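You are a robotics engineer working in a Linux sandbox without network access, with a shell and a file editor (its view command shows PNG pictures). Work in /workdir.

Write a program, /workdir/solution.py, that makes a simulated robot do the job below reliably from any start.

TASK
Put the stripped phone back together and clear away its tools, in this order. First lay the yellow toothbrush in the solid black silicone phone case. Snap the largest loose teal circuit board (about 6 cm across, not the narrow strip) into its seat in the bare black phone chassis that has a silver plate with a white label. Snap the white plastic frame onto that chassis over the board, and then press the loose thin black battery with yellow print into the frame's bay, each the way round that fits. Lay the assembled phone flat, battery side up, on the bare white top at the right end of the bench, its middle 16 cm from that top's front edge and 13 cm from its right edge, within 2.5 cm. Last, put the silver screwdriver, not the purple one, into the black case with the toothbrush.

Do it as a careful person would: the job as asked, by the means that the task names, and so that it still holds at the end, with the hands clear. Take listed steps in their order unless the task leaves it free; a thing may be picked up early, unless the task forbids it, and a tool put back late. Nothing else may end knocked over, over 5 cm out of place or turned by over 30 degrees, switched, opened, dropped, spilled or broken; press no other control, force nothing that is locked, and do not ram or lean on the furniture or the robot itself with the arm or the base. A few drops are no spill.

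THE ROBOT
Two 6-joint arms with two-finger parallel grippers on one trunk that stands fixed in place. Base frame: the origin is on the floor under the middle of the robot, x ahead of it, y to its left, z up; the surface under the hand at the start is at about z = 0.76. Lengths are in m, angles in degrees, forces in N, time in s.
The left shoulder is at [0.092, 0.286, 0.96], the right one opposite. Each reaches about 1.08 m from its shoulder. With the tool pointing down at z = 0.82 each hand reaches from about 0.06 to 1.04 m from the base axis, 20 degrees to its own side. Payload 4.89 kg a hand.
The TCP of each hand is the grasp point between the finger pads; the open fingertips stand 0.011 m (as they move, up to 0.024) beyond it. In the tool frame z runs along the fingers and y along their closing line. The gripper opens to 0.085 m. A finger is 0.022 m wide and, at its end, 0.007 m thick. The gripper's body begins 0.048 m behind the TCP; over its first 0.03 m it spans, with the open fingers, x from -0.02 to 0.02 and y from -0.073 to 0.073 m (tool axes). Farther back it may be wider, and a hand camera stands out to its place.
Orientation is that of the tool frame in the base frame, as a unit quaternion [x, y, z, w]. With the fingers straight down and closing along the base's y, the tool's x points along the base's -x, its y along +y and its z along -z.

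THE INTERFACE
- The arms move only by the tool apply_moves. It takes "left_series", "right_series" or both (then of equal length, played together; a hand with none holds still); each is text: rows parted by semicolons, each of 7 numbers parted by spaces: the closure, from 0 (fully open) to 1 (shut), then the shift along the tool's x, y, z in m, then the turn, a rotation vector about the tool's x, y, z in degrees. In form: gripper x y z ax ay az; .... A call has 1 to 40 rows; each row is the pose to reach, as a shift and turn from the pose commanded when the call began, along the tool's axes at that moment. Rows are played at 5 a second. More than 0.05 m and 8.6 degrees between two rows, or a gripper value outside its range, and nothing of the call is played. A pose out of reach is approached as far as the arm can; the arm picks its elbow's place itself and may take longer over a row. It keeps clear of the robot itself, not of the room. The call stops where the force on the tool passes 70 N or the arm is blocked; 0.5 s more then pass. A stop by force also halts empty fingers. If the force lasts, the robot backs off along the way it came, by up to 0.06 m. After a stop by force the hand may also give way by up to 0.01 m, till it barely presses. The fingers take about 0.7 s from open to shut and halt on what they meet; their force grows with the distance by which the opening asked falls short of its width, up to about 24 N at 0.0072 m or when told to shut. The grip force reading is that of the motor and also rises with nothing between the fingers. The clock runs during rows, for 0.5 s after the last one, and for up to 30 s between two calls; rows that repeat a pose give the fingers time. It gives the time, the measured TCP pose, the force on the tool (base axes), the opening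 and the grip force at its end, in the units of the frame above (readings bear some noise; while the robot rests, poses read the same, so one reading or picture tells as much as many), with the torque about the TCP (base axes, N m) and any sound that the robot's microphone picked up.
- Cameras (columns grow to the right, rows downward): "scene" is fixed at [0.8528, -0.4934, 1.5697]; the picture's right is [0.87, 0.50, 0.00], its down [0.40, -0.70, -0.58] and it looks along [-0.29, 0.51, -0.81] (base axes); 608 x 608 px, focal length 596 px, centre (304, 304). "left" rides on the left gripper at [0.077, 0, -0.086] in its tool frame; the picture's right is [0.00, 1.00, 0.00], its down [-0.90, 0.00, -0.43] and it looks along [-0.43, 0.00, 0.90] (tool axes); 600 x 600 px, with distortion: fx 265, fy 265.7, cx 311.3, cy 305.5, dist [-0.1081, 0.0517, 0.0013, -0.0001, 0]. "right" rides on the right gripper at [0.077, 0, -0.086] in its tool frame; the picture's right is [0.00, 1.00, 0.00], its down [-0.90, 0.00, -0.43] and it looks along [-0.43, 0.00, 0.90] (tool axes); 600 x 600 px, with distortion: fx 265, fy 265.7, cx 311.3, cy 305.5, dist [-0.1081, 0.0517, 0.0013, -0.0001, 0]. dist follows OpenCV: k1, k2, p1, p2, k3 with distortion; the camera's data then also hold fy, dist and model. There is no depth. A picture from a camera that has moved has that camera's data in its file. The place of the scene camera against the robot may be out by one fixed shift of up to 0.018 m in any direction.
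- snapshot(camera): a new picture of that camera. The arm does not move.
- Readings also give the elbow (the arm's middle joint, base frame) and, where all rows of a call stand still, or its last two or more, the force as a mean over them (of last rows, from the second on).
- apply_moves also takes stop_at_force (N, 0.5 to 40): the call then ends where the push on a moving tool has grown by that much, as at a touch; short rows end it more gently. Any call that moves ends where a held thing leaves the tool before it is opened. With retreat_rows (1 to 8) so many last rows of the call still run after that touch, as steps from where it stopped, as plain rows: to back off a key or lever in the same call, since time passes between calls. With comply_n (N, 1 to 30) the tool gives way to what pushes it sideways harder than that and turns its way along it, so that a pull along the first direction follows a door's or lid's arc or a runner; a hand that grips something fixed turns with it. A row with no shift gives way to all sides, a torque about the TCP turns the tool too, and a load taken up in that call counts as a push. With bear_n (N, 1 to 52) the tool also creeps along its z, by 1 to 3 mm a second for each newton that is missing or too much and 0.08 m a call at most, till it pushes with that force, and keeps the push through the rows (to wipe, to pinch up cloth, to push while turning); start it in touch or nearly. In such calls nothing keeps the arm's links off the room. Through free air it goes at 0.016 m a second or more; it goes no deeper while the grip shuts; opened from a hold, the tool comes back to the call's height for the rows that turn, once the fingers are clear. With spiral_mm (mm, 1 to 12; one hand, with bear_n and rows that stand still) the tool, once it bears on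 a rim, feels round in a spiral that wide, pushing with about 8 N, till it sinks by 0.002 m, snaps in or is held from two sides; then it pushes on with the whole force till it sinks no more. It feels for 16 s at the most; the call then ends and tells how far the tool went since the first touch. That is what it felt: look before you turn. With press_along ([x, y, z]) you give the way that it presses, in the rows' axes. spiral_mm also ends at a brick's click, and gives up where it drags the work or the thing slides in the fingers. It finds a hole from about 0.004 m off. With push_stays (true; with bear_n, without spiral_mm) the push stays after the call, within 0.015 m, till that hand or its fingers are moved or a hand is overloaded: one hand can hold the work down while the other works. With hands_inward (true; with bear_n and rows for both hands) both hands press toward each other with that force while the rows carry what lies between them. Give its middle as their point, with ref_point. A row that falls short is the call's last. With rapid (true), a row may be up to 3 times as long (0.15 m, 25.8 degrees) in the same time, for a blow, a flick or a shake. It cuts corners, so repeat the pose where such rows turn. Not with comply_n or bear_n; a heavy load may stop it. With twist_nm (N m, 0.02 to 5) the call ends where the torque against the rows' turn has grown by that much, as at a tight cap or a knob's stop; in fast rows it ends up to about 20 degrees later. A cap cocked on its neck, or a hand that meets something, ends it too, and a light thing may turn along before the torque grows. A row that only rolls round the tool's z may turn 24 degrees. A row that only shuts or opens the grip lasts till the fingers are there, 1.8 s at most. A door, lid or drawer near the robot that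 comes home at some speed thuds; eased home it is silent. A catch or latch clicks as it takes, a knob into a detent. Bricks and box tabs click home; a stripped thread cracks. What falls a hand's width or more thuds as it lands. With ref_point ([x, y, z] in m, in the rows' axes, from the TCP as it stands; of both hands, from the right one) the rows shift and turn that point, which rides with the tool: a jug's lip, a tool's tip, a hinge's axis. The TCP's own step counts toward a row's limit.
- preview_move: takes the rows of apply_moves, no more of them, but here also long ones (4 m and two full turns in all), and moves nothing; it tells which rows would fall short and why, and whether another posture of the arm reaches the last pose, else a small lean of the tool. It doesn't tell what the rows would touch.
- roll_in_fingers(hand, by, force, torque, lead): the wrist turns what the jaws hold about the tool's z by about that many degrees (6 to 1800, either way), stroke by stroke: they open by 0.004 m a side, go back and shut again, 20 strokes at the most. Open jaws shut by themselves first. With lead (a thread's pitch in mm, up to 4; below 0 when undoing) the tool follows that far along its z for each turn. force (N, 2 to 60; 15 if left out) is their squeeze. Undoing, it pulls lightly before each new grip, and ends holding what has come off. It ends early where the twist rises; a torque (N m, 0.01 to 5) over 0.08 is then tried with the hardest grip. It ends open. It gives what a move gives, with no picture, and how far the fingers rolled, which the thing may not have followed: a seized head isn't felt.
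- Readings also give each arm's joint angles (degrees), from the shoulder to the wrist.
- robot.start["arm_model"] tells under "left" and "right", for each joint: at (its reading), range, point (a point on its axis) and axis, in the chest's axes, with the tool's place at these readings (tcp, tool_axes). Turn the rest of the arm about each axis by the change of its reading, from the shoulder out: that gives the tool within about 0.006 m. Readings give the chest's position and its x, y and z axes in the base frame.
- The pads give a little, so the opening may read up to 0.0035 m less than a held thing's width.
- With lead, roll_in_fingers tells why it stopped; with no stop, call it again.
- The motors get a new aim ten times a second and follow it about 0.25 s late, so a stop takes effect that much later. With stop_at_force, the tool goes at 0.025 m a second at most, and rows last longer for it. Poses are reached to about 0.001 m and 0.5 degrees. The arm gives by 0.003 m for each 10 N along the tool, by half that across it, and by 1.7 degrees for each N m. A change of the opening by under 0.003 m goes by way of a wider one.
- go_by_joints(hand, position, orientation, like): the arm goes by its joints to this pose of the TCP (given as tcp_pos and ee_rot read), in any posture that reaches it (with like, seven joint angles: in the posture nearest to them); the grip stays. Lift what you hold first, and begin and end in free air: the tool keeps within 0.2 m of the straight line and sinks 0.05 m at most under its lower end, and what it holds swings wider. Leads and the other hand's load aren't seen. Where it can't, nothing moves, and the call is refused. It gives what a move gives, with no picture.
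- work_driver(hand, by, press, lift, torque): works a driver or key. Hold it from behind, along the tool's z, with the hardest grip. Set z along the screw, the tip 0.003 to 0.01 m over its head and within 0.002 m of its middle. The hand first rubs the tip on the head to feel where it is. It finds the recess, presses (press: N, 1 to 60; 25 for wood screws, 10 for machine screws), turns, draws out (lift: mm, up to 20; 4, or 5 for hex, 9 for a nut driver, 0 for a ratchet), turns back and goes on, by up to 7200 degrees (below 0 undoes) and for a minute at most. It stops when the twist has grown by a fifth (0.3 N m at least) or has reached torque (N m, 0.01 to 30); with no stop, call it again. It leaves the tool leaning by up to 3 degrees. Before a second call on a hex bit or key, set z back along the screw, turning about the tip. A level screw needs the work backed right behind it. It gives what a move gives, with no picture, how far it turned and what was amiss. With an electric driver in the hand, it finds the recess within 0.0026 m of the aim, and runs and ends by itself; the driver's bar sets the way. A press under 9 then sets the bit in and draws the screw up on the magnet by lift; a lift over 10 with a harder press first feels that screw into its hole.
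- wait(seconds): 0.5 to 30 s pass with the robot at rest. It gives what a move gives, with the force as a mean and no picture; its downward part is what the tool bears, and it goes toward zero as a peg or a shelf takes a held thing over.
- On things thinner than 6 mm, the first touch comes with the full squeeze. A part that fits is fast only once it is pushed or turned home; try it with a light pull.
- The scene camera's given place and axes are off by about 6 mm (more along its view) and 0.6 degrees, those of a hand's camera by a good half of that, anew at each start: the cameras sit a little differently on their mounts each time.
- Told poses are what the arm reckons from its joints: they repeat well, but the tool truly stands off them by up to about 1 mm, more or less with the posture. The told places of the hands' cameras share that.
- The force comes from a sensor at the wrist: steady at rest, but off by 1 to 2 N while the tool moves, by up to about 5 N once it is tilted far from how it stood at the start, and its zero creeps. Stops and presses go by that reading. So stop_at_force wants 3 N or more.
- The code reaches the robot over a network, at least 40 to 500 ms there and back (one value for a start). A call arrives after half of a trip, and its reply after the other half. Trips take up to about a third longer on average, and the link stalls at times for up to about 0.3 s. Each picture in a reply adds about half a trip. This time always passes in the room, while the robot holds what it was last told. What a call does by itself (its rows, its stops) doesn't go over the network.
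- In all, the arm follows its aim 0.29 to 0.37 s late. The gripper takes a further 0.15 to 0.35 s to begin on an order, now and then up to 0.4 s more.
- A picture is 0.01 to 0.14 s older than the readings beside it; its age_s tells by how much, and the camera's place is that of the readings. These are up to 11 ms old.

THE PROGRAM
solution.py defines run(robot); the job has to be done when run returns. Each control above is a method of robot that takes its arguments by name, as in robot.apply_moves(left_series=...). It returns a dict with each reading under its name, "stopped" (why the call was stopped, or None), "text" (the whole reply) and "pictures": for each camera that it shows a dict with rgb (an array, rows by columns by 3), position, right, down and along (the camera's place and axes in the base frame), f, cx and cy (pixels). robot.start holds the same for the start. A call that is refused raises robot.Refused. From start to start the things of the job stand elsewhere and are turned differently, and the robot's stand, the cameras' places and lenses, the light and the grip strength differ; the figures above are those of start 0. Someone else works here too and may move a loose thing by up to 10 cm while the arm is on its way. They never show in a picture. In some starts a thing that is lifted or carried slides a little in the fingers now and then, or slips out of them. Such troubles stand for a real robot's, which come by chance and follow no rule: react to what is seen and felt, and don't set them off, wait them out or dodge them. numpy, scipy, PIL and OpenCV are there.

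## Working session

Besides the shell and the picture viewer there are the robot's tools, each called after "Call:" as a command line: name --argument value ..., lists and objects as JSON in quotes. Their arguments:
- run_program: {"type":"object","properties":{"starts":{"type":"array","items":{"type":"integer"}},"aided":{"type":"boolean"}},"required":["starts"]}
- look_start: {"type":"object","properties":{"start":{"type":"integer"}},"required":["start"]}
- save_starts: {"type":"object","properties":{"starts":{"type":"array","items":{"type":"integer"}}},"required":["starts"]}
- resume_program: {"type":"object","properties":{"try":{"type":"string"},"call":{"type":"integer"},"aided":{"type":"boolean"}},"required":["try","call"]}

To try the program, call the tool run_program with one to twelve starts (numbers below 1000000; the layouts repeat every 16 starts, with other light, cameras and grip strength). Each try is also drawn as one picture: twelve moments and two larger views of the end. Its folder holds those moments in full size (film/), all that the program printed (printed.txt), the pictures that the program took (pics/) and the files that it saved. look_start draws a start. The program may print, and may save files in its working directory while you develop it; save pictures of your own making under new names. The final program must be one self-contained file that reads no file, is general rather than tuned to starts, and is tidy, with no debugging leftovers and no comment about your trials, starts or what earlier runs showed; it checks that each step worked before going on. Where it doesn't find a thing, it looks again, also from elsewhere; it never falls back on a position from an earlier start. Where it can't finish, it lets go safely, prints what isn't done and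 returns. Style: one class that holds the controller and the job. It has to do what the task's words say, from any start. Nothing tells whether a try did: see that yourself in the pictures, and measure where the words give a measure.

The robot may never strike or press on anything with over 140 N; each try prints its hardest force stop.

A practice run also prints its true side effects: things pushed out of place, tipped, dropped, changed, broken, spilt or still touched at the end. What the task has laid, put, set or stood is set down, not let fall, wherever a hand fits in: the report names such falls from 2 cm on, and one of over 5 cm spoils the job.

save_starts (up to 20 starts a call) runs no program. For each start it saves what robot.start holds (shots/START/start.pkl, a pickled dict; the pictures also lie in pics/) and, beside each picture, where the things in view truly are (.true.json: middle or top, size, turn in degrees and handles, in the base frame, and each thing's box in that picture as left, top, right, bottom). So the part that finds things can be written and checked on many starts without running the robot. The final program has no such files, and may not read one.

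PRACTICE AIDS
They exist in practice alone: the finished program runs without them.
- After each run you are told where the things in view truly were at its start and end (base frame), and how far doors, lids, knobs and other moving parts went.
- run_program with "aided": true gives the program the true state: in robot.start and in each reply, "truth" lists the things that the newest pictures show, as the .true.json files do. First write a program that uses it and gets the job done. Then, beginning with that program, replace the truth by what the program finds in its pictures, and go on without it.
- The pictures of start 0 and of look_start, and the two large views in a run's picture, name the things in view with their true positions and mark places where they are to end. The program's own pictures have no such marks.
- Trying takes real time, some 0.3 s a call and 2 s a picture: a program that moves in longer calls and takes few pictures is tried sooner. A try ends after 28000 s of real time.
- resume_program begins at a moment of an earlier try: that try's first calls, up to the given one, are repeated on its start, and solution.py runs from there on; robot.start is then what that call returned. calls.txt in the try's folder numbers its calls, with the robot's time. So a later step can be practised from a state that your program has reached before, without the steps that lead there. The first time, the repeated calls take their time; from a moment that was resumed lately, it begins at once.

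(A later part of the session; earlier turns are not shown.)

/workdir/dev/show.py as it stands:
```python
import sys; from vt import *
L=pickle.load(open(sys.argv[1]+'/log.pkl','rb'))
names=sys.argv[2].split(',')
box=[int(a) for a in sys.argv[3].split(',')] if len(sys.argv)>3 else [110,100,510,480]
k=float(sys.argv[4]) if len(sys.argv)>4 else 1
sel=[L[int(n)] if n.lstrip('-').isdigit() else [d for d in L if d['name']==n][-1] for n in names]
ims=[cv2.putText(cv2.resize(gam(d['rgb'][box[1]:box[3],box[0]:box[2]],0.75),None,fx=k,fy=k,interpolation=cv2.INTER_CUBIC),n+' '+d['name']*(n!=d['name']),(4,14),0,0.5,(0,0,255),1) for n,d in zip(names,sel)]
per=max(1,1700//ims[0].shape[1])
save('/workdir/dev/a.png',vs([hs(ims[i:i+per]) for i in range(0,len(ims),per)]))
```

View /workdir/dev/a.png

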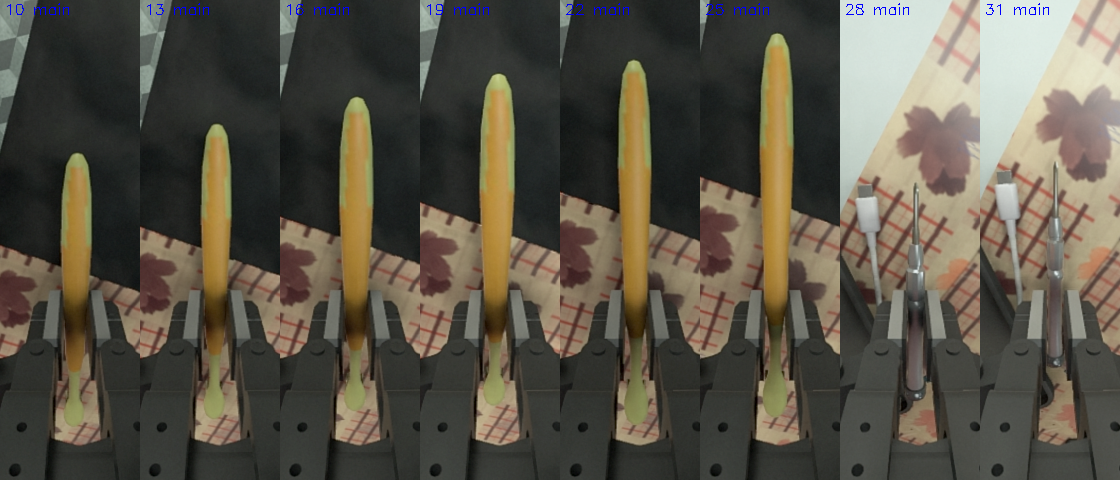

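```bash
cd /workdir; python3 dev/show.py runs/014_start1 39,41,43,46 130,130,480,430 2.2; for s in 5 13 14; do echo == $s; sed -n '/Done: lay the tooth/,/Done: snap the board/p' runs/014_start$s/dev.txt | grep -vE "sight|inspect|load fit" | cut -c1-150; done
```

```text
== 5
Done: lay the toothbrush in the case
   c57 108 r 827.6 -79.8 tip 239.3 yaw 50.6 gap -0.6 0.1 0.1 -0.1 w 84.8 Fz -0.8 g 0.1
   c58 114 r 420.6 -500.2 tip 238.8 yaw -0.0 gap 0.6 -0.2 -0.4 -0.1 w 84.8 Fz -0.6 g 0.1
   c59 118 l 675.8 -15.4 tip 138.8 yaw 0.0 gap -0.2 0.6 -0.6 0.0 w 85.2 Fz 0.0 g 0.0
   c60 122 l 688.0 -48.5 tip 54.3 yaw -69.9 gap 0.0 0.4 -0.1 0.2 w 85.2 Fz 0.2 g 0.0
  P21 c61 calibrate
   c62 127 l 735.9 -15.9 tip 55.0 yaw -0.0 gap -0.1 0.1 0.6 -0.1 w 85.2 Fz -0.2 g 0.1
  P22 c63 calibrate
   c64 128 l 686.3 -16.3 tip 55.0 yaw -0.0 gap 0.3 -0.3 0.6 -0.1 w 85.2 Fz -0.1 g 0.0
  P23 c65 calibrate
   c66 133 l 687.8 16.9 tip 54.8 yaw 70.0 gap -0.2 0.0 0.4 0.0 w 85.2 Fz 0.0 g 0.0
  P24 c67 calibrate
calib left [ 3.43 -4.25  4.41] [-0.11  0.25 -0.72] 0.0021 0.08
   c68 139 l 655.2 217.0 tip 139.7 yaw 0.1 gap -0.5 -0.4 0.3 0.2 w 85.2 Fz -0.1 g 0.1
  P25 c69 survey
   c70 142 l 845.3 217.4 tip 138.9 yaw -0.1 gap -0.4 -0.0 -0.5 -0.3 w 85.2 Fz -0.2 g 0.1
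  P26 c71 survey
   c72 145 l 845.5 47.3 tip 139.1 yaw -0.1 gap -0.2 -0.1 -0.3 -0.3 w 85.2 Fz -0.6 g 0.1
  P27 c73 survey
   c74 148 l 655.4 47.3 tip 139.8 yaw 0.1 gap -0.3 -0.1 0.4 0.2 w 85.2 Fz -0.1 g 0.1
  P28 c75 survey
   c76 156 l 850.1 118.2 tip 40.9 yaw -0.2 gap -0.2 0.0 -0.5 -0.2 w 85.2 Fz -0.2 g 0.1
LOCATED chassis  794.42  118.53  0.15 yaw  -90.12 tilt 0.1 seen 1.00 score 0.85
   c78 164 l 746.9 78.5 tip 41.5 yaw -0.7 gap -0.4 -1.0 0.1 -0.2 w 85.2 Fz -0.3 g 0.1
LOCATED board  692.00   80.85  0.01 yaw  -90.65 tilt 0.0 seen 1.00 score 0.91
 follow chassis  794.16  119.43  0.29 yaw  -90.05 tilt 0.0 seen 0.77 score 0.89
   c80 167 l 696.5 80.3 tip 41.8 yaw -0.7 gap 0.5 -0.5 0.4 -0.2 w 85.2 Fz -0.4 g 0.1
   c81 168 l 696.6 80.2 tip 34.3 yaw -0.6 gap 0.5 -0.5 0.3 0.3 w 62.4 Fz -0.2 g 0.1
   c82 171 l 696.6 80.3 tip 7.1 yaw -0.6 gap 0.6 -0.5 -0.0 0.3 w 62.4 Fz 0.4 g 0.0 6.0
   c83 174 l 696.4 80.1 tip 0.5 yaw -0.3 gap 0.2 -0.6 5.4 0.2 w 62.4 Fz 0.3 g 0.1 3.0 TOUCH
   c84 176 l 696.6 79.9 tip 0.5 yaw -0.3 gap 0.2 -0.2 1.3 -0.3 w 56.8 Fz 3.1 g 4.3
   c85 178 l 696.6 80.7 tip 4.1 yaw -0.8 gap 0.2 0.6 -14.7 -0.5 w 55.2 Fz 0.4 g 0.1 stopped in ng left the tool; the commanded pose is now the measure
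The board was lost.
PICK board False
   c86 180 l 696.0 80.7 tip 32.2 yaw -0.8 gap -0.6 0.0 0.0 0.0 w 55.2 Fz -0.2 g 0.0
   c87 181 l 747.1 80.7 tip 32.5 yaw -0.8 gap 0.1 -0.3 0.3 -0.0 w 55.2 Fz -0.2 g 0.1
   c88 183 l 747.0 80.7 tip 41.7 yaw -0.8 gap 0.0 -0.2 0.2 -0.0 w 85.2 Fz -0.1 g 0.1
LOCATED board  691.97   79.36  0.08 yaw  -90.37 tilt 0.0 seen 1.00 score 0.91
 follow chassis  794.19  119.32  0.45 yaw  -90.12 tilt 0.1 seen 0.79 score 0.89
DRAG board [-20.   0.] 0.0
   c90 186 l 695.9 83.6 tip 41.3 yaw -0.3 gap -0.1 0.3 -0.1 0.1 w 85.2 Fz 0.3 g 0.0
   c91 188 l 695.9 83.6 tip 27.9 yaw -0.3 gap -0.1 0.2 -0.2 0.1 w 0.0 Fz 0.2 g 31.2
   c92 190 l 696.3 83.8 tip 10.8 yaw -0.3 gap 0.3 0.5 0.4 0.1 w 0.0 Fz 0.6 g 31.7 6.0
   c93 194 l 696.7 83.5 tip 2.5 yaw -0.2 gap 0.6 0.0 6.0 0.1 w 0.0 Fz 0.4 g 31.6 3.0 TOUCH
   c94 198 l 676.4 83.4 tip 2.4 yaw -0.2 gap -0.3 -0.1 -0.1 -0.0 w 0.0 Fz 2.3 g 32.3 3.0
   c95 199 l 675.8 83.5 tip 25.4 yaw -0.2 gap -0.8 -0.0 -1.1 -0.0 w 0.0 Fz -0.1 g 31.7
   c96 201 l 726.5 78.7 tip 27.8 yaw -0.5 gap -0.5 -0.3 -0.3 -0.3 w 0.0 Fz -0.1 g 31.5
   c97 203 l 726.4 78.7 tip 41.2 yaw -0.5 gap -0.5 -0.3 -0.1 -0.2 w 85.2 Fz 0.0 g 0.1
TRUE main circuit board [0.691, 0.08, 0.761] -91.0 -> [0.679, 0.08, 0.761] -91.0 tilt 0 
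LOCATED board  680.48   79.15  0.06 yaw  -91.14 tilt 0.0 seen 1.00 score 0.87
   c99 206 l 684.2 79.2 tip 41.0 yaw -1.1 gap -0.3 0.1 -0.4 -0.0 w 85.2 Fz -0.1 g 0.0
   c100 208 l 684.3 79.2 tip 33.4 yaw -1.1 gap -0.1 0.1 -0.4 -0.0 w 62.4 Fz -0.2 g 0.1
   c101 210 l 684.3 79.2 tip 6.8 yaw -1.1 gap -0.2 0.1 -0.3 -0.0 w 62.4 Fz 0.6 g 0.0 6.0
   c102 214 l 684.3 79.2 tip 0.5 yaw -1.1 gap -0.1 0.1 5.4 -0.0 w 62.4 Fz 1.0 g 0.4 3.0 TOUCH
   c103 216 l 685.2 78.3 tip 1.7 yaw -1.1 gap 0.9 -0.9 2.7 -0.0 w 56.0 Fz 6.8 g 1.7
   c104 218 l 684.5 79.5 tip 18.9 yaw -1.1 gap 0.2 0.3 0.1 -0.0 w 55.2 Fz -0.8 g 0.0
The board was lost.
PICK board False
   c105 220 l 684.3 79.4 tip 31.9 yaw -1.1 gap -0.0 0.1 -0.2 -0.0 w 55.2 Fz 0.1 g 0.0
   c106 221 l 735.3 78.5 tip 31.7 yaw -1.1 gap 0.6 -0.9 -0.5 -0.0 w 55.2 Fz 0.1 g 0.1
   c107 223 l 735.3 78.6 tip 40.9 yaw -1.1 gap 0.4 -0.6 -0.4 -0.0 w 85.2 Fz 0.6 g 0.0
TRUE main circuit board [0.679, 0.08, 0.761] -91.0 -> [0.679, 0.077, 0.761] -91.0 tilt 0 
LOCATED board  680.35   76.29  0.00 yaw  -91.05 tilt 0.0 seen 1.00 score 0.90
   c109 226 l 683.6 76.2 tip 41.8 yaw -1.1 gap -0.8 -0.0 0.4 -0.1 w 85.2 Fz 0.1 g 0.1
   c110 227 l 683.8 76.3 tip 34.3 yaw -1.1 gap -0.4 0.1 0.3 -0.1 w 62.4 Fz 0.2 g 0.1
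   c111 230 l 684.1 76.0 tip 7.1 yaw -1.1 gap -0.3 -0.2 -0.0 -0.1 w 62.4 Fz 0.8 g 0.0 6.0
   c112 233 l 684.0 75.9 tip 0.7 yaw -1.1 gap -0.3 -0.3 5.6 -0.1 w 62.4 Fz 0.9 g 0.0 3.0 TOUCH
   c113 235 l 683.9 76.3 tip 0.4 yaw -1.1 gap -0.1 0.4 1.0 -0.0 w 56.8 Fz 3.5 g 5.7
   c114 237 l 684.2 76.1 tip 19.0 yaw -1.1 gap 0.2 0.2 -0.4 -0.0 w 56.8 Fz 0.0 g 5.0
  P34 c115 check_load
TRUE main circuit board [0.679, 0.077, 0.761] -91.0 -> [0.679, 0.076, 0.78] -91.0 tilt 0 HELD
 HOLD board [ -4.2   0.  -19.6] yaw -89.2 tilt 0.4 moved [-0.7  0.1  0.2]
PICK board True
   c116 240 l 797.7 107.4 tip 21.7 yaw -1.3 gap -36.9 -11.4 1.9 -0.3 w 55.2 Fz 1.3 g 0.0 stopped in ng left the tool; the commanded pose is now the me
The board was lost.
   c117 242 l 797.6 108.5 tip 30.6 yaw -1.3 gap -0.1 1.1 -1.6 -0.0 w 55.2 Fz -0.2 g 0.1
   c118 243 l 848.3 107.5 tip 31.8 yaw -0.4 gap -0.3 0.4 -0.4 0.1 w 55.2 Fz 0.8 g 0.1
   c119 245 l 848.2 107.5 tip 41.0 yaw -0.4 gap -0.3 0.3 -0.3 0.1 w 85.2 Fz 0.6 g 0.1
TRUE main circuit board [0.679, 0.076, 0.78] -91.0 -> [0.776, 0.105, 0.766] -91.0 tilt 3 
   c121 248 l 833.1 104.2 tip 41.7 yaw -0.4 gap 0.4 0.0 0.3 0.0 w 85.2 Fz 0.4 g 0.0
LOCATED board  777.80  104.50  4.79 yaw  -90.39 tilt 2.6 seen 1.00 score 0.89
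 follow chassis  794.45  118.55  0.35 yaw  -90.13 tilt 0.1 seen 0.66 score 0.85
   c123 251 l 782.0 104.7 tip 41.0 yaw -0.4 gap 0.2 0.2 -0.4 0.0 w 85.2 Fz 0.0 g 0.0
   c124 253 l 781.9 104.7 tip 33.6 yaw -0.4 gap 0.1 0.2 -0.2 0.0 w 62.4 Fz 0.4 g 0.0
   c125 255 l 781.6 105.1 tip 12.8 yaw -0.4 gap -0.1 -0.2 0.9 0.1 w 62.4 Fz 0.3 g 0.1 6.0
   c126 259 l 781.6 104.9 tip 5.1 yaw -0.3 gap -0.0 -0.3 9.8 0.0 w 62.4 Fz 1.3 g 0.6 3.0 TOUCH
   c127 261 l 781.8 105.1 tip 4.8 yaw -0.3 gap 0.2 0.2 1.0 0.0 w 56.8 Fz 3.2 g 5.0
   c128 263 l 781.3 104.9 tip 19.1 yaw -0.3 gap -0.3 0.0 0.1 0.0 w 56.8 Fz -0.1 g 5.2
  P37 c129 check_load
TRUE main circuit board [0.776, 0.105, 0.766] -91.0 -> [0.776, 0.104, 0.78] -90.0 tilt 3 HELD
 HOLD board [ -4.3  -0.3 -19.2] yaw -89.4 tilt 0.3 moved [-0.1 -0.4  0.1]
PICK board True
   c130 265 l 834.9 119.6 tip 19.2 yaw -0.7 gap -0.0 1.2 -0.6 0.0 w 56.8 Fz 0.2 g 5.1
  P38 c131 check_load
TRUE main circuit board [0.776, 0.104, 0.78] -90.0 -> [0.829, 0.119, 0.78] -91.0 tilt 1 HELD
 HOLD board [ -4.3  -0.3 -19.2] yaw -89.3 tilt 0.2 moved [0.  0.  0.1]
 follow chassis  794.58  116.13  0.47 yaw  -89.94 tilt 0.1 seen 0.68 score 0.92
   c132 267 l 834.9 116.2 tip 9.0 yaw -0.6 gap -0.2 0.1 -0.3 -0.1 w 56.8 Fz 0.5 g 5.7
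  P39 c133 check_load
TRUE main circuit board [0.829, 0.119, 0.78] -91.0 -> [0.829, 0.116, 0.77] -91.0 tilt 1 HELD
 HOLD board [ -4.5  -0.3 -19.2] yaw -89.2 tilt 0.1 moved [-0.3  0.  -0.1]
 follow chassis  794.64  115.98  0.42 yaw  -89.96 tilt 0.1 seen 0.64 score 0.92
   c134 269 l 835.4 116.0 tip 9.5 yaw -0.7 gap 0.0 0.1 0.2 0.1 w 56.8 Fz 0.2 g 5.2
   c135 272 l 835.4 116.0 tip 5.7 yaw -0.7 gap 0.0 0.1 9.8 0.1 w 56.8 Fz 1.0 g 5.3 3.0 TOUCH
   c136 274 l 835.4 116.0 tip 7.1 yaw -0.7 gap 0.0 0.0 0.0 -0.0 w 62.8 Fz 0.4 g 0.1
   c137 276 l 835.2 116.0 tip 34.9 yaw -0.7 gap -0.2 0.0 -0.2 -0.0 w 62.8 Fz 0.0 g 0.0
   c138 277 l 834.8 120.2 tip 33.9 yaw -0.0 gap -0.0 0.5 -0.1 -0.3 w 62.8 Fz 0.4 g 0.1
   c139 280 l 834.8 120.2 tip 28.2 yaw -0.1 gap -0.0 0.4 0.1 -0.2 w 0.0 Fz 0.1 g 31.6
   c140 281 l 835.2 119.7 tip 13.7 yaw -0.0 gap 0.4 -0.0 -0.3 -0.3 w 0.0 Fz 0.3 g 31.7 6.0
   c141 286 l 834.8 119.4 tip 6.0 yaw -0.2 gap -0.1 -0.3 6.1 -0.2 w 0.0 Fz 1.1 g 32.2 3.0 heard: snap TOUCH
   c142 288 l 835.1 119.2 tip 5.8 yaw -0.2 gap 0.3 -0.2 3.8 0.3 w 0.0 Fz 8.1 g 31.8
   c143 289 l 835.5 119.4 tip 25.4 yaw -0.1 gap 0.7 0.0 -0.6 0.3 w 0.0 Fz 0.1 g 31.9
   c144 291 l 849.5 116.8 tip 28.1 yaw 0.1 gap -0.1 0.8 0.0 0.1 w 0.0 Fz 0.7 g 31.9
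   c145 293 l 849.4 116.0 tip 41.7 yaw 0.1 gap -0.2 -0.2 0.3 0.1 w 85.2 Fz -0.2 g 0.1
TRUE main circuit board [0.829, 0.116, 0.77] -91.0 -> [0.83, 0.116, 0.765] -91.0 tilt 0 
LOCATED chassis with board  795.32  115.70  0.18 yaw  -89.92 tilt 0.4 seen 1.00 score 0.85
Done: snap the board into the chassis
== 13
Done: lay the toothbrush in the case
   c57 107 r 777.7 -29.9 tip 239.1 yaw 50.3 gap -0.1 -0.1 -0.1 -0.0 w 84.8 Fz -0.1 g 0.1
   c58 112 r 419.7 -500.3 tip 238.1 yaw -0.0 gap -0.3 -0.3 -1.1 -0.1 w 84.8 Fz 0.1 g 0.2
   c59 117 l 630.8 34.9 tip 139.7 yaw -0.2 gap -1.2 -1.1 0.3 -0.2 w 85.3 Fz 0.4 g 0.2
   c60 120 l 644.0 3.8 tip 54.6 yaw -69.9 gap 0.0 0.7 0.2 0.2 w 85.3 Fz 0.4 g 0.1
  P21 c61 calibrate
   c62 125 l 692.6 35.8 tip 54.3 yaw 0.0 gap 0.6 -0.2 -0.1 0.1 w 85.3 Fz 0.0 g 0.0
  P22 c63 calibrate
   c64 127 l 642.2 36.5 tip 54.9 yaw 0.0 gap 0.2 0.5 0.5 0.1 w 85.3 Fz -0.2 g 0.0
  P23 c65 calibrate
   c66 131 l 644.2 69.0 tip 54.7 yaw 70.0 gap 0.2 0.1 0.3 0.0 w 85.3 Fz -0.4 g 0.1
  P24 c67 calibrate
calib left [ 1.68 -0.93  0.35] [-0.34 -0.15 -0.13] 0.0054 0.096
   c68 138 l 605.0 268.4 tip 139.3 yaw -0.0 gap 0.2 0.7 -0.1 -0.1 w 85.3 Fz -0.5 g 0.1
  P25 c69 survey
   c70 140 l 794.9 267.2 tip 138.6 yaw 0.0 gap 0.1 -0.5 -0.8 -0.0 w 85.3 Fz 0.2 g 0.0
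  P26 c71 survey
   c72 143 l 795.1 97.8 tip 138.8 yaw 0.0 gap 0.3 0.1 -0.6 -0.0 w 85.3 Fz -0.1 g 0.0
  P27 c73 survey
   c74 146 l 604.7 97.5 tip 139.3 yaw -0.0 gap -0.1 -0.2 -0.1 0.0 w 85.3 Fz -0.2 g 0.0
  P28 c75 survey
   c76 154 l 812.2 206.4 tip 41.3 yaw -0.4 gap 0.0 0.4 -0.1 -0.1 w 85.3 Fz -0.2 g 0.1
LOCATED chassis  756.89  206.41 -0.72 yaw  -90.31 tilt 0.2 seen 1.00 score 0.89
   c78 161 l 697.6 131.3 tip 41.2 yaw -0.7 gap -0.1 0.2 -0.2 0.3 w 85.3 Fz -0.2 g 0.0
LOCATED board  641.51  132.46 -0.22 yaw  -90.79 tilt 0.0 seen 1.00 score 0.91
   c80 164 l 645.7 132.5 tip 41.2 yaw -0.9 gap 0.2 0.1 -0.2 -0.2 w 85.3 Fz 0.1 g 0.1
   c81 165 l 645.7 132.5 tip 33.7 yaw -0.9 gap 0.1 0.1 -0.2 -0.2 w 62.4 Fz -0.2 g 0.0
   c82 168 l 645.3 132.4 tip 7.1 yaw -0.9 gap -0.2 -0.0 -0.0 -0.2 w 62.4 Fz 0.3 g 0.0 6.0
   c83 171 l 645.6 132.6 tip -0.0 yaw -1.0 gap 0.1 0.2 4.9 -0.2 w 62.4 Fz 0.7 g 0.5 3.0 TOUCH
   c84 173 l 645.4 132.5 tip -0.1 yaw -1.0 gap -0.2 -0.1 1.2 -0.0 w 56.8 Fz 3.0 g 5.3
   c85 175 l 645.3 132.4 tip 18.0 yaw -1.0 gap -0.3 -0.2 -0.7 -0.0 w 56.8 Fz -0.8 g 4.8
  P31 c86 check_load
TRUE main circuit board [0.641, 0.131, 0.761] -91.0 -> [0.64, 0.131, 0.779] -91.0 tilt 0 HELD
 HOLD board [ -4.7  -0.  -19.5] yaw -89.7 tilt 0.0 moved [-0.8  0.1 -0.2]
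PICK board True
   c87 177 l 646.2 132.1 tip 18.2 yaw -1.0 gap -151.6 -73.8 -1.5 -0.4 w 55.2 Fz 0.3 g 0.0 stopped in ng left the tool; the commanded pose is now the m
The board was lost.
   c88 178 l 646.2 132.1 tip 31.9 yaw -1.0 gap 0.0 0.0 -0.3 0.0 w 55.2 Fz -0.8 g 0.1
   c89 180 l 696.6 131.5 tip 32.1 yaw -0.6 gap 0.1 0.0 -0.1 0.2 w 55.2 Fz 0.1 g 0.0
   c90 182 l 696.3 131.8 tip 41.0 yaw -0.6 gap -0.2 0.3 -0.4 0.2 w 85.3 Fz 0.1 g 0.0
TRUE main circuit board [0.64, 0.131, 0.779] -91.0 -> [0.64, 0.133, 0.761] -91.0 tilt 0 
LOCATED board  641.31  134.02 -0.21 yaw  -90.78 tilt 0.0 seen 1.00 score 0.92
   c92 184 l 645.8 134.6 tip 41.1 yaw -0.8 gap 0.5 0.6 -0.3 -0.1 w 85.3 Fz 0.2 g 0.1
   c93 186 l 645.9 134.7 tip 33.7 yaw -0.8 gap 0.5 0.6 -0.1 -0.1 w 62.4 Fz 0.4 g 0.0
   c94 188 l 644.7 134.0 tip 6.9 yaw -0.8 gap -0.6 0.0 -0.2 -0.1 w 62.4 Fz 0.4 g 0.1 6.0
   c95 193 l 645.0 133.9 tip -0.0 yaw -0.9 gap -0.2 -0.1 4.9 -0.1 w 62.4 Fz 1.1 g 0.8 3.0 TOUCH
   c96 194 l 645.0 134.1 tip -0.1 yaw -0.9 gap 0.0 0.2 1.2 0.1 w 57.2 Fz 3.0 g 5.4
   c97 196 l 644.9 134.0 tip 18.2 yaw -0.9 gap -0.1 0.1 -0.5 0.0 w 57.2 Fz -0.4 g 4.6
  P33 c98 check_load
TRUE main circuit board [0.64, 0.133, 0.761] -91.0 -> [0.64, 0.133, 0.779] -91.0 tilt 0 HELD
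 HOLD board [ -4.8   0.1 -19.6] yaw -89.8 tilt 0.3 moved [-1.2  0.2 -0.3]
PICK board True
   c99 200 l 797.7 206.1 tip 20.5 yaw -0.4 gap -0.2 0.4 0.3 0.1 w 57.2 Fz 0.0 g 5.8
  P34 c100 check_load
TRUE main circuit board [0.64, 0.133, 0.779] -91.0 -> [0.793, 0.205, 0.782] -91.0 tilt 0 HELD
 HOLD board [ -4.4  -0.2 -19.8] yaw -90.0 tilt 0.4 moved [ 0.4 -0.3 -0.1]
 follow chassis  757.27  206.32 -0.90 yaw  -90.32 tilt 0.2 seen 0.68 score 0.91
   c101 202 l 797.6 206.0 tip 10.2 yaw -0.3 gap -0.3 0.1 0.3 0.0 w 57.2 Fz 0.6 g 5.8
  P35 c102 check_load
TRUE main circuit board [0.793, 0.205, 0.782] -91.0 -> [0.793, 0.205, 0.771] -91.0 tilt 0 HELD
 HOLD board [ -4.3   0.  -19.8] yaw -90.0 tilt 0.5 moved [ 0.1  0.2 -0. ]
 follow chassis  757.14  206.45 -0.93 yaw  -90.30 tilt 0.2 seen 0.65 score 0.91
   c103 206 l 797.8 206.7 tip 5.3 yaw -0.3 gap -0.0 0.7 8.8 0.0 w 57.2 Fz 0.7 g 5.2 3.0 TOUCH
   c104 207 l 797.8 206.7 tip 6.5 yaw -0.3 gap 0.0 0.0 0.1 -0.0 w 61.6 Fz 0.0 g 0.1
   c105 209 l 798.0 206.6 tip 34.4 yaw -0.3 gap 0.2 -0.1 -0.0 -0.0 w 61.6 Fz -0.5 g 0.0
   c106 211 l 797.6 209.7 tip 33.8 yaw -0.3 gap 0.2 -0.2 0.1 -0.2 w 61.6 Fz 0.1 g 0.0
   c107 213 l 797.6 209.6 tip 28.2 yaw -0.4 gap 0.2 -0.3 0.1 -0.1 w 0.0 Fz -0.1 g 32.1
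   c108 214 l 797.9 209.7 tip 12.5 yaw -0.2 gap 0.5 -0.2 -0.1 0.4 w 0.0 Fz -0.1 g 32.4 6.0
   c109 219 l 797.9 209.1 tip 5.6 yaw 0.0 gap 0.4 -0.8 7.0 0.2 w 0.0 Fz 1.0 g 33.1 3.0 heard: snap TOUCH
   c110 220 l 797.9 209.9 tip 5.1 yaw 0.0 gap 0.0 0.8 3.5 0.0 w 0.0 Fz 7.7 g 32.8
   c111 222 l 797.6 209.6 tip 25.4 yaw 0.0 gap -0.3 0.5 -0.2 -0.0 w 0.0 Fz -0.7 g 31.9
   c112 224 l 811.7 206.8 tip 28.1 yaw -0.4 gap -0.4 0.6 0.0 -0.3 w 0.0 Fz -0.4 g 31.9
   c113 226 l 811.7 206.8 tip 41.5 yaw -0.4 gap -0.3 0.5 0.1 -0.2 w 85.3 Fz -0.6 g 0.2
TRUE main circuit board [0.793, 0.205, 0.771] -91.0 -> [0.793, 0.206, 0.765] -91.0 tilt 0 
LOCATED chassis with board  757.87  207.18 -1.20 yaw  -90.26 tilt 0.2 seen 1.00 score 0.87
Done: snap the board into the chassis
== 14
Done: lay the toothbrush in the case
   c65 116 r 828.8 -79.1 tip 239.1 yaw 50.5 gap 0.1 0.0 -0.2 -0.1 w 85.1 Fz 0.2 g 0.0
   c66 121 r 420.1 -500.8 tip 239.2 yaw 0.1 gap 0.1 -0.8 -0.1 0.2 w 85.1 Fz 0.4 g 0.0
   c67 126 l 684.1 -20.9 tip 139.5 yaw 0.0 gap 0.1 -0.9 0.2 0.0 w 85.1 Fz -0.1 g 0.1
   c68 130 l 696.8 -53.0 tip 53.4 yaw -70.0 gap 0.8 -0.1 -0.9 0.1 w 85.1 Fz 0.1 g 0.0
  P25 c69 calibrate
   c70 134 l 743.8 -19.7 tip 54.5 yaw -0.0 gap -0.2 0.3 0.2 0.0 w 85.1 Fz 0.1 g 0.1
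  P26 c71 calibrate
   c72 136 l 694.0 -19.9 tip 54.5 yaw -0.0 gap 0.0 0.1 0.2 0.0 w 85.1 Fz -0.3 g 0.0
  P27 c73 calibrate
   c74 140 l 696.4 13.4 tip 54.0 yaw 70.0 gap 0.4 0.5 -0.3 0.0 w 85.1 Fz -0.1 g 0.1
  P28 c75 calibrate
calib left [ 0.39 -2.11  2.66] [-0.15 -0.2   0.06] 0.0042 0.066
   c76 146 l 655.1 218.4 tip 139.1 yaw -0.0 gap 0.2 -0.2 -0.2 -0.1 w 85.1 Fz -0.1 g 0.0
  P29 c77 survey
   c78 149 l 845.0 219.2 tip 139.4 yaw -0.0 gap 0.1 -0.2 0.1 0.0 w 85.1 Fz 0.3 g 0.1
  P30 c79 survey
   c80 152 l 844.9 49.0 tip 138.9 yaw -0.0 gap -0.7 -0.4 -0.4 -0.1 w 85.1 Fz -0.1 g 0.0
  P31 c81 survey
   c82 154 l 655.9 49.0 tip 139.6 yaw -0.0 gap 0.3 0.4 0.3 0.0 w 85.1 Fz 0.2 g 0.0
  P32 c83 survey
   c84 162 l 867.9 110.1 tip 40.7 yaw -0.6 gap -0.7 0.2 -0.6 0.1 w 85.1 Fz -0.2 g 0.0
LOCATED chassis  813.99  110.66 -0.13 yaw  -90.66 tilt 0.1 seen 1.00 score 0.91
   c86 168 l 747.2 80.9 tip 41.7 yaw -1.3 gap 0.1 -0.1 0.4 0.2 w 85.1 Fz -0.1 g 0.1
LOCATED board  692.12   81.74 -0.07 yaw  -91.17 tilt 0.0 seen 1.00 score 0.93
   c88 171 l 696.3 81.2 tip 41.6 yaw -1.2 gap 0.2 -0.5 0.3 0.0 w 85.1 Fz 0.2 g 0.1
   c89 173 l 696.2 81.3 tip 33.9 yaw -1.2 gap 0.0 -0.2 0.0 0.0 w 62.3 Fz 0.0 g 0.1
   c90 175 l 696.1 81.7 tip 7.4 yaw -1.2 gap -0.0 0.0 0.4 0.0 w 62.3 Fz 0.3 g 0.1 6.0
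   c91 179 l 696.0 81.8 tip 0.7 yaw -1.1 gap -0.1 0.1 5.6 0.0 w 62.3 Fz 1.0 g 0.2 3.0 TOUCH
   c92 181 l 696.1 81.7 tip 0.8 yaw -1.1 gap 0.1 -0.1 1.3 -0.0 w 56.8 Fz 3.0 g 5.5
   c93 182 l 695.8 81.6 tip 9.7 yaw -1.1 gap -0.2 -0.2 -13.1 -0.0 w 69.9 Fz 0.2 g 0.0 stopped in ng left the tool; the commanded pose is now the measu
The board was lost.
PICK board False
   c94 184 l 695.8 81.7 tip 32.1 yaw -1.1 gap 0.0 0.1 0.0 0.0 w 54.7 Fz -0.3 g 0.1
   c95 186 l 746.7 80.5 tip 32.0 yaw -1.2 gap -0.1 -0.0 -0.1 0.0 w 54.7 Fz 0.3 g 0.1
   c96 188 l 746.7 80.6 tip 41.2 yaw -1.2 gap -0.1 0.1 -0.1 0.0 w 85.1 Fz 0.2 g 0.1
LOCATED board  692.00   83.01 -0.01 yaw  -91.16 tilt 0.0 seen 1.00 score 0.92
   c98 190 l 695.9 83.6 tip 41.0 yaw -1.2 gap -0.1 0.7 -0.3 -0.1 w 85.1 Fz 0.3 g 0.1
   c99 192 l 695.9 83.5 tip 33.6 yaw -1.2 gap -0.1 0.4 -0.1 -0.1 w 62.3 Fz 0.3 g 0.0
   c100 194 l 696.3 83.3 tip 7.0 yaw -1.2 gap 0.3 0.4 -0.0 -0.1 w 62.3 Fz 0.4 g 0.1 6.0
   c101 198 l 696.3 83.2 tip 0.4 yaw -1.3 gap 0.2 0.2 5.4 -0.1 w 62.3 Fz 0.7 g 0.0 3.0 TOUCH
   c102 200 l 696.3 83.2 tip 0.6 yaw -1.3 gap 0.0 0.0 1.4 -0.0 w 56.8 Fz 2.9 g 3.6
   c103 202 l 696.4 83.1 tip 18.9 yaw -1.3 gap 0.1 -0.1 -0.3 -0.0 w 56.8 Fz -0.6 g 3.8
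  P36 c104 check_load
TRUE main circuit board [0.69, 0.083, 0.761] -91.0 -> [0.69, 0.083, 0.78] -91.0 tilt 0 HELD
 HOLD board [ -4.7  -0.2 -19.9] yaw -90.0 tilt 0.1 moved [-0.4  0.   0.1]
PICK board True
   c105 205 l 854.4 110.3 tip 19.8 yaw -0.7 gap -0.5 0.2 -0.7 0.0 w 56.8 Fz -0.4 g 3.6
  P37 c106 check_load
TRUE main circuit board [0.69, 0.083, 0.78] -91.0 -> [0.849, 0.11, 0.78] -91.0 tilt 0 HELD
 HOLD board [ -4.2  -0.3 -19.8] yaw -89.9 tilt 0.2 moved [ 0.5 -0.1  0.1]
 follow chassis  814.22  110.37 -0.03 yaw  -90.60 tilt 0.1 seen 0.68 score 0.90
   c107 207 l 854.5 109.9 tip 10.0 yaw -0.7 gap -0.1 -0.0 0.1 0.0 w 56.8 Fz 0.3 g 3.4
  P38 c108 check_load
TRUE main circuit board [0.849, 0.11, 0.78] -91.0 -> [0.849, 0.11, 0.771] -91.0 tilt 0 HELD
 HOLD board [ -4.5   0.2 -19.8] yaw -89.8 tilt 0.3 moved [-0.3  0.5  0.1]
 follow chassis  814.06  110.57  0.03 yaw  -90.60 tilt 0.1 seen 0.63 score 0.91
   c109 209 l 855.0 109.1 tip 10.2 yaw -0.7 gap 0.3 -0.5 0.3 0.1 w 56.8 Fz 0.1 g 3.3
   c110 212 l 854.9 109.2 tip 6.0 yaw -0.7 gap 0.1 -0.3 9.6 0.0 w 56.8 Fz 0.8 g 3.4 3.0 TOUCH
   c111 214 l 854.8 109.2 tip 7.1 yaw -0.7 gap -0.1 0.0 0.0 0.0 w 61.6 Fz 0.4 g 0.0
   c112 216 l 855.1 109.0 tip 35.3 yaw -0.7 gap 0.2 -0.2 0.2 0.0 w 61.9 Fz -0.5 g 0.1
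   c113 217 l 854.5 114.4 tip 33.4 yaw -0.6 gap 0.2 0.6 -0.3 -0.1 w 61.6 Fz 0.3 g 0.1
   c114 219 l 854.5 114.4 tip 27.8 yaw -0.6 gap 0.1 0.4 -0.2 -0.1 w 0.0 Fz 0.2 g 18.3
   c115 221 l 853.6 113.9 tip 13.8 yaw -0.6 gap -0.7 0.1 0.2 -0.1 w 0.0 Fz 0.0 g 18.0 6.0
   c116 225 l 853.6 114.0 tip 6.2 yaw -0.7 gap -0.5 0.1 6.6 -0.1 w 0.0 Fz 0.9 g 15.1 3.0 heard: snap TOUCH
   c117 227 l 853.7 113.9 tip 6.0 yaw -0.7 gap 0.1 -0.1 3.8 0.0 w 0.0 Fz 7.6 g 15.3
   c118 229 l 853.6 113.8 tip 26.2 yaw -0.7 gap 0.0 -0.2 0.0 0.0 w 0.0 Fz -0.3 g 18.6
   c119 230 l 869.3 109.8 tip 27.8 yaw -0.6 gap 0.2 -0.2 -0.3 -0.1 w 0.0 Fz -0.1 g 18.3
   c120 232 l 869.3 109.8 tip 41.2 yaw -0.6 gap 0.2 -0.1 -0.0 -0.1 w 85.1 Fz 0.0 g 0.2
TRUE main circuit board [0.849, 0.11, 0.771] -91.0 -> [0.849, 0.109, 0.765] -91.0 tilt 0 
LOCATED chassis with board  814.48  110.13  0.02 yaw  -90.71 tilt 0.0 seen 1.00 score 0.86
Done: snap the board into the chassis
```

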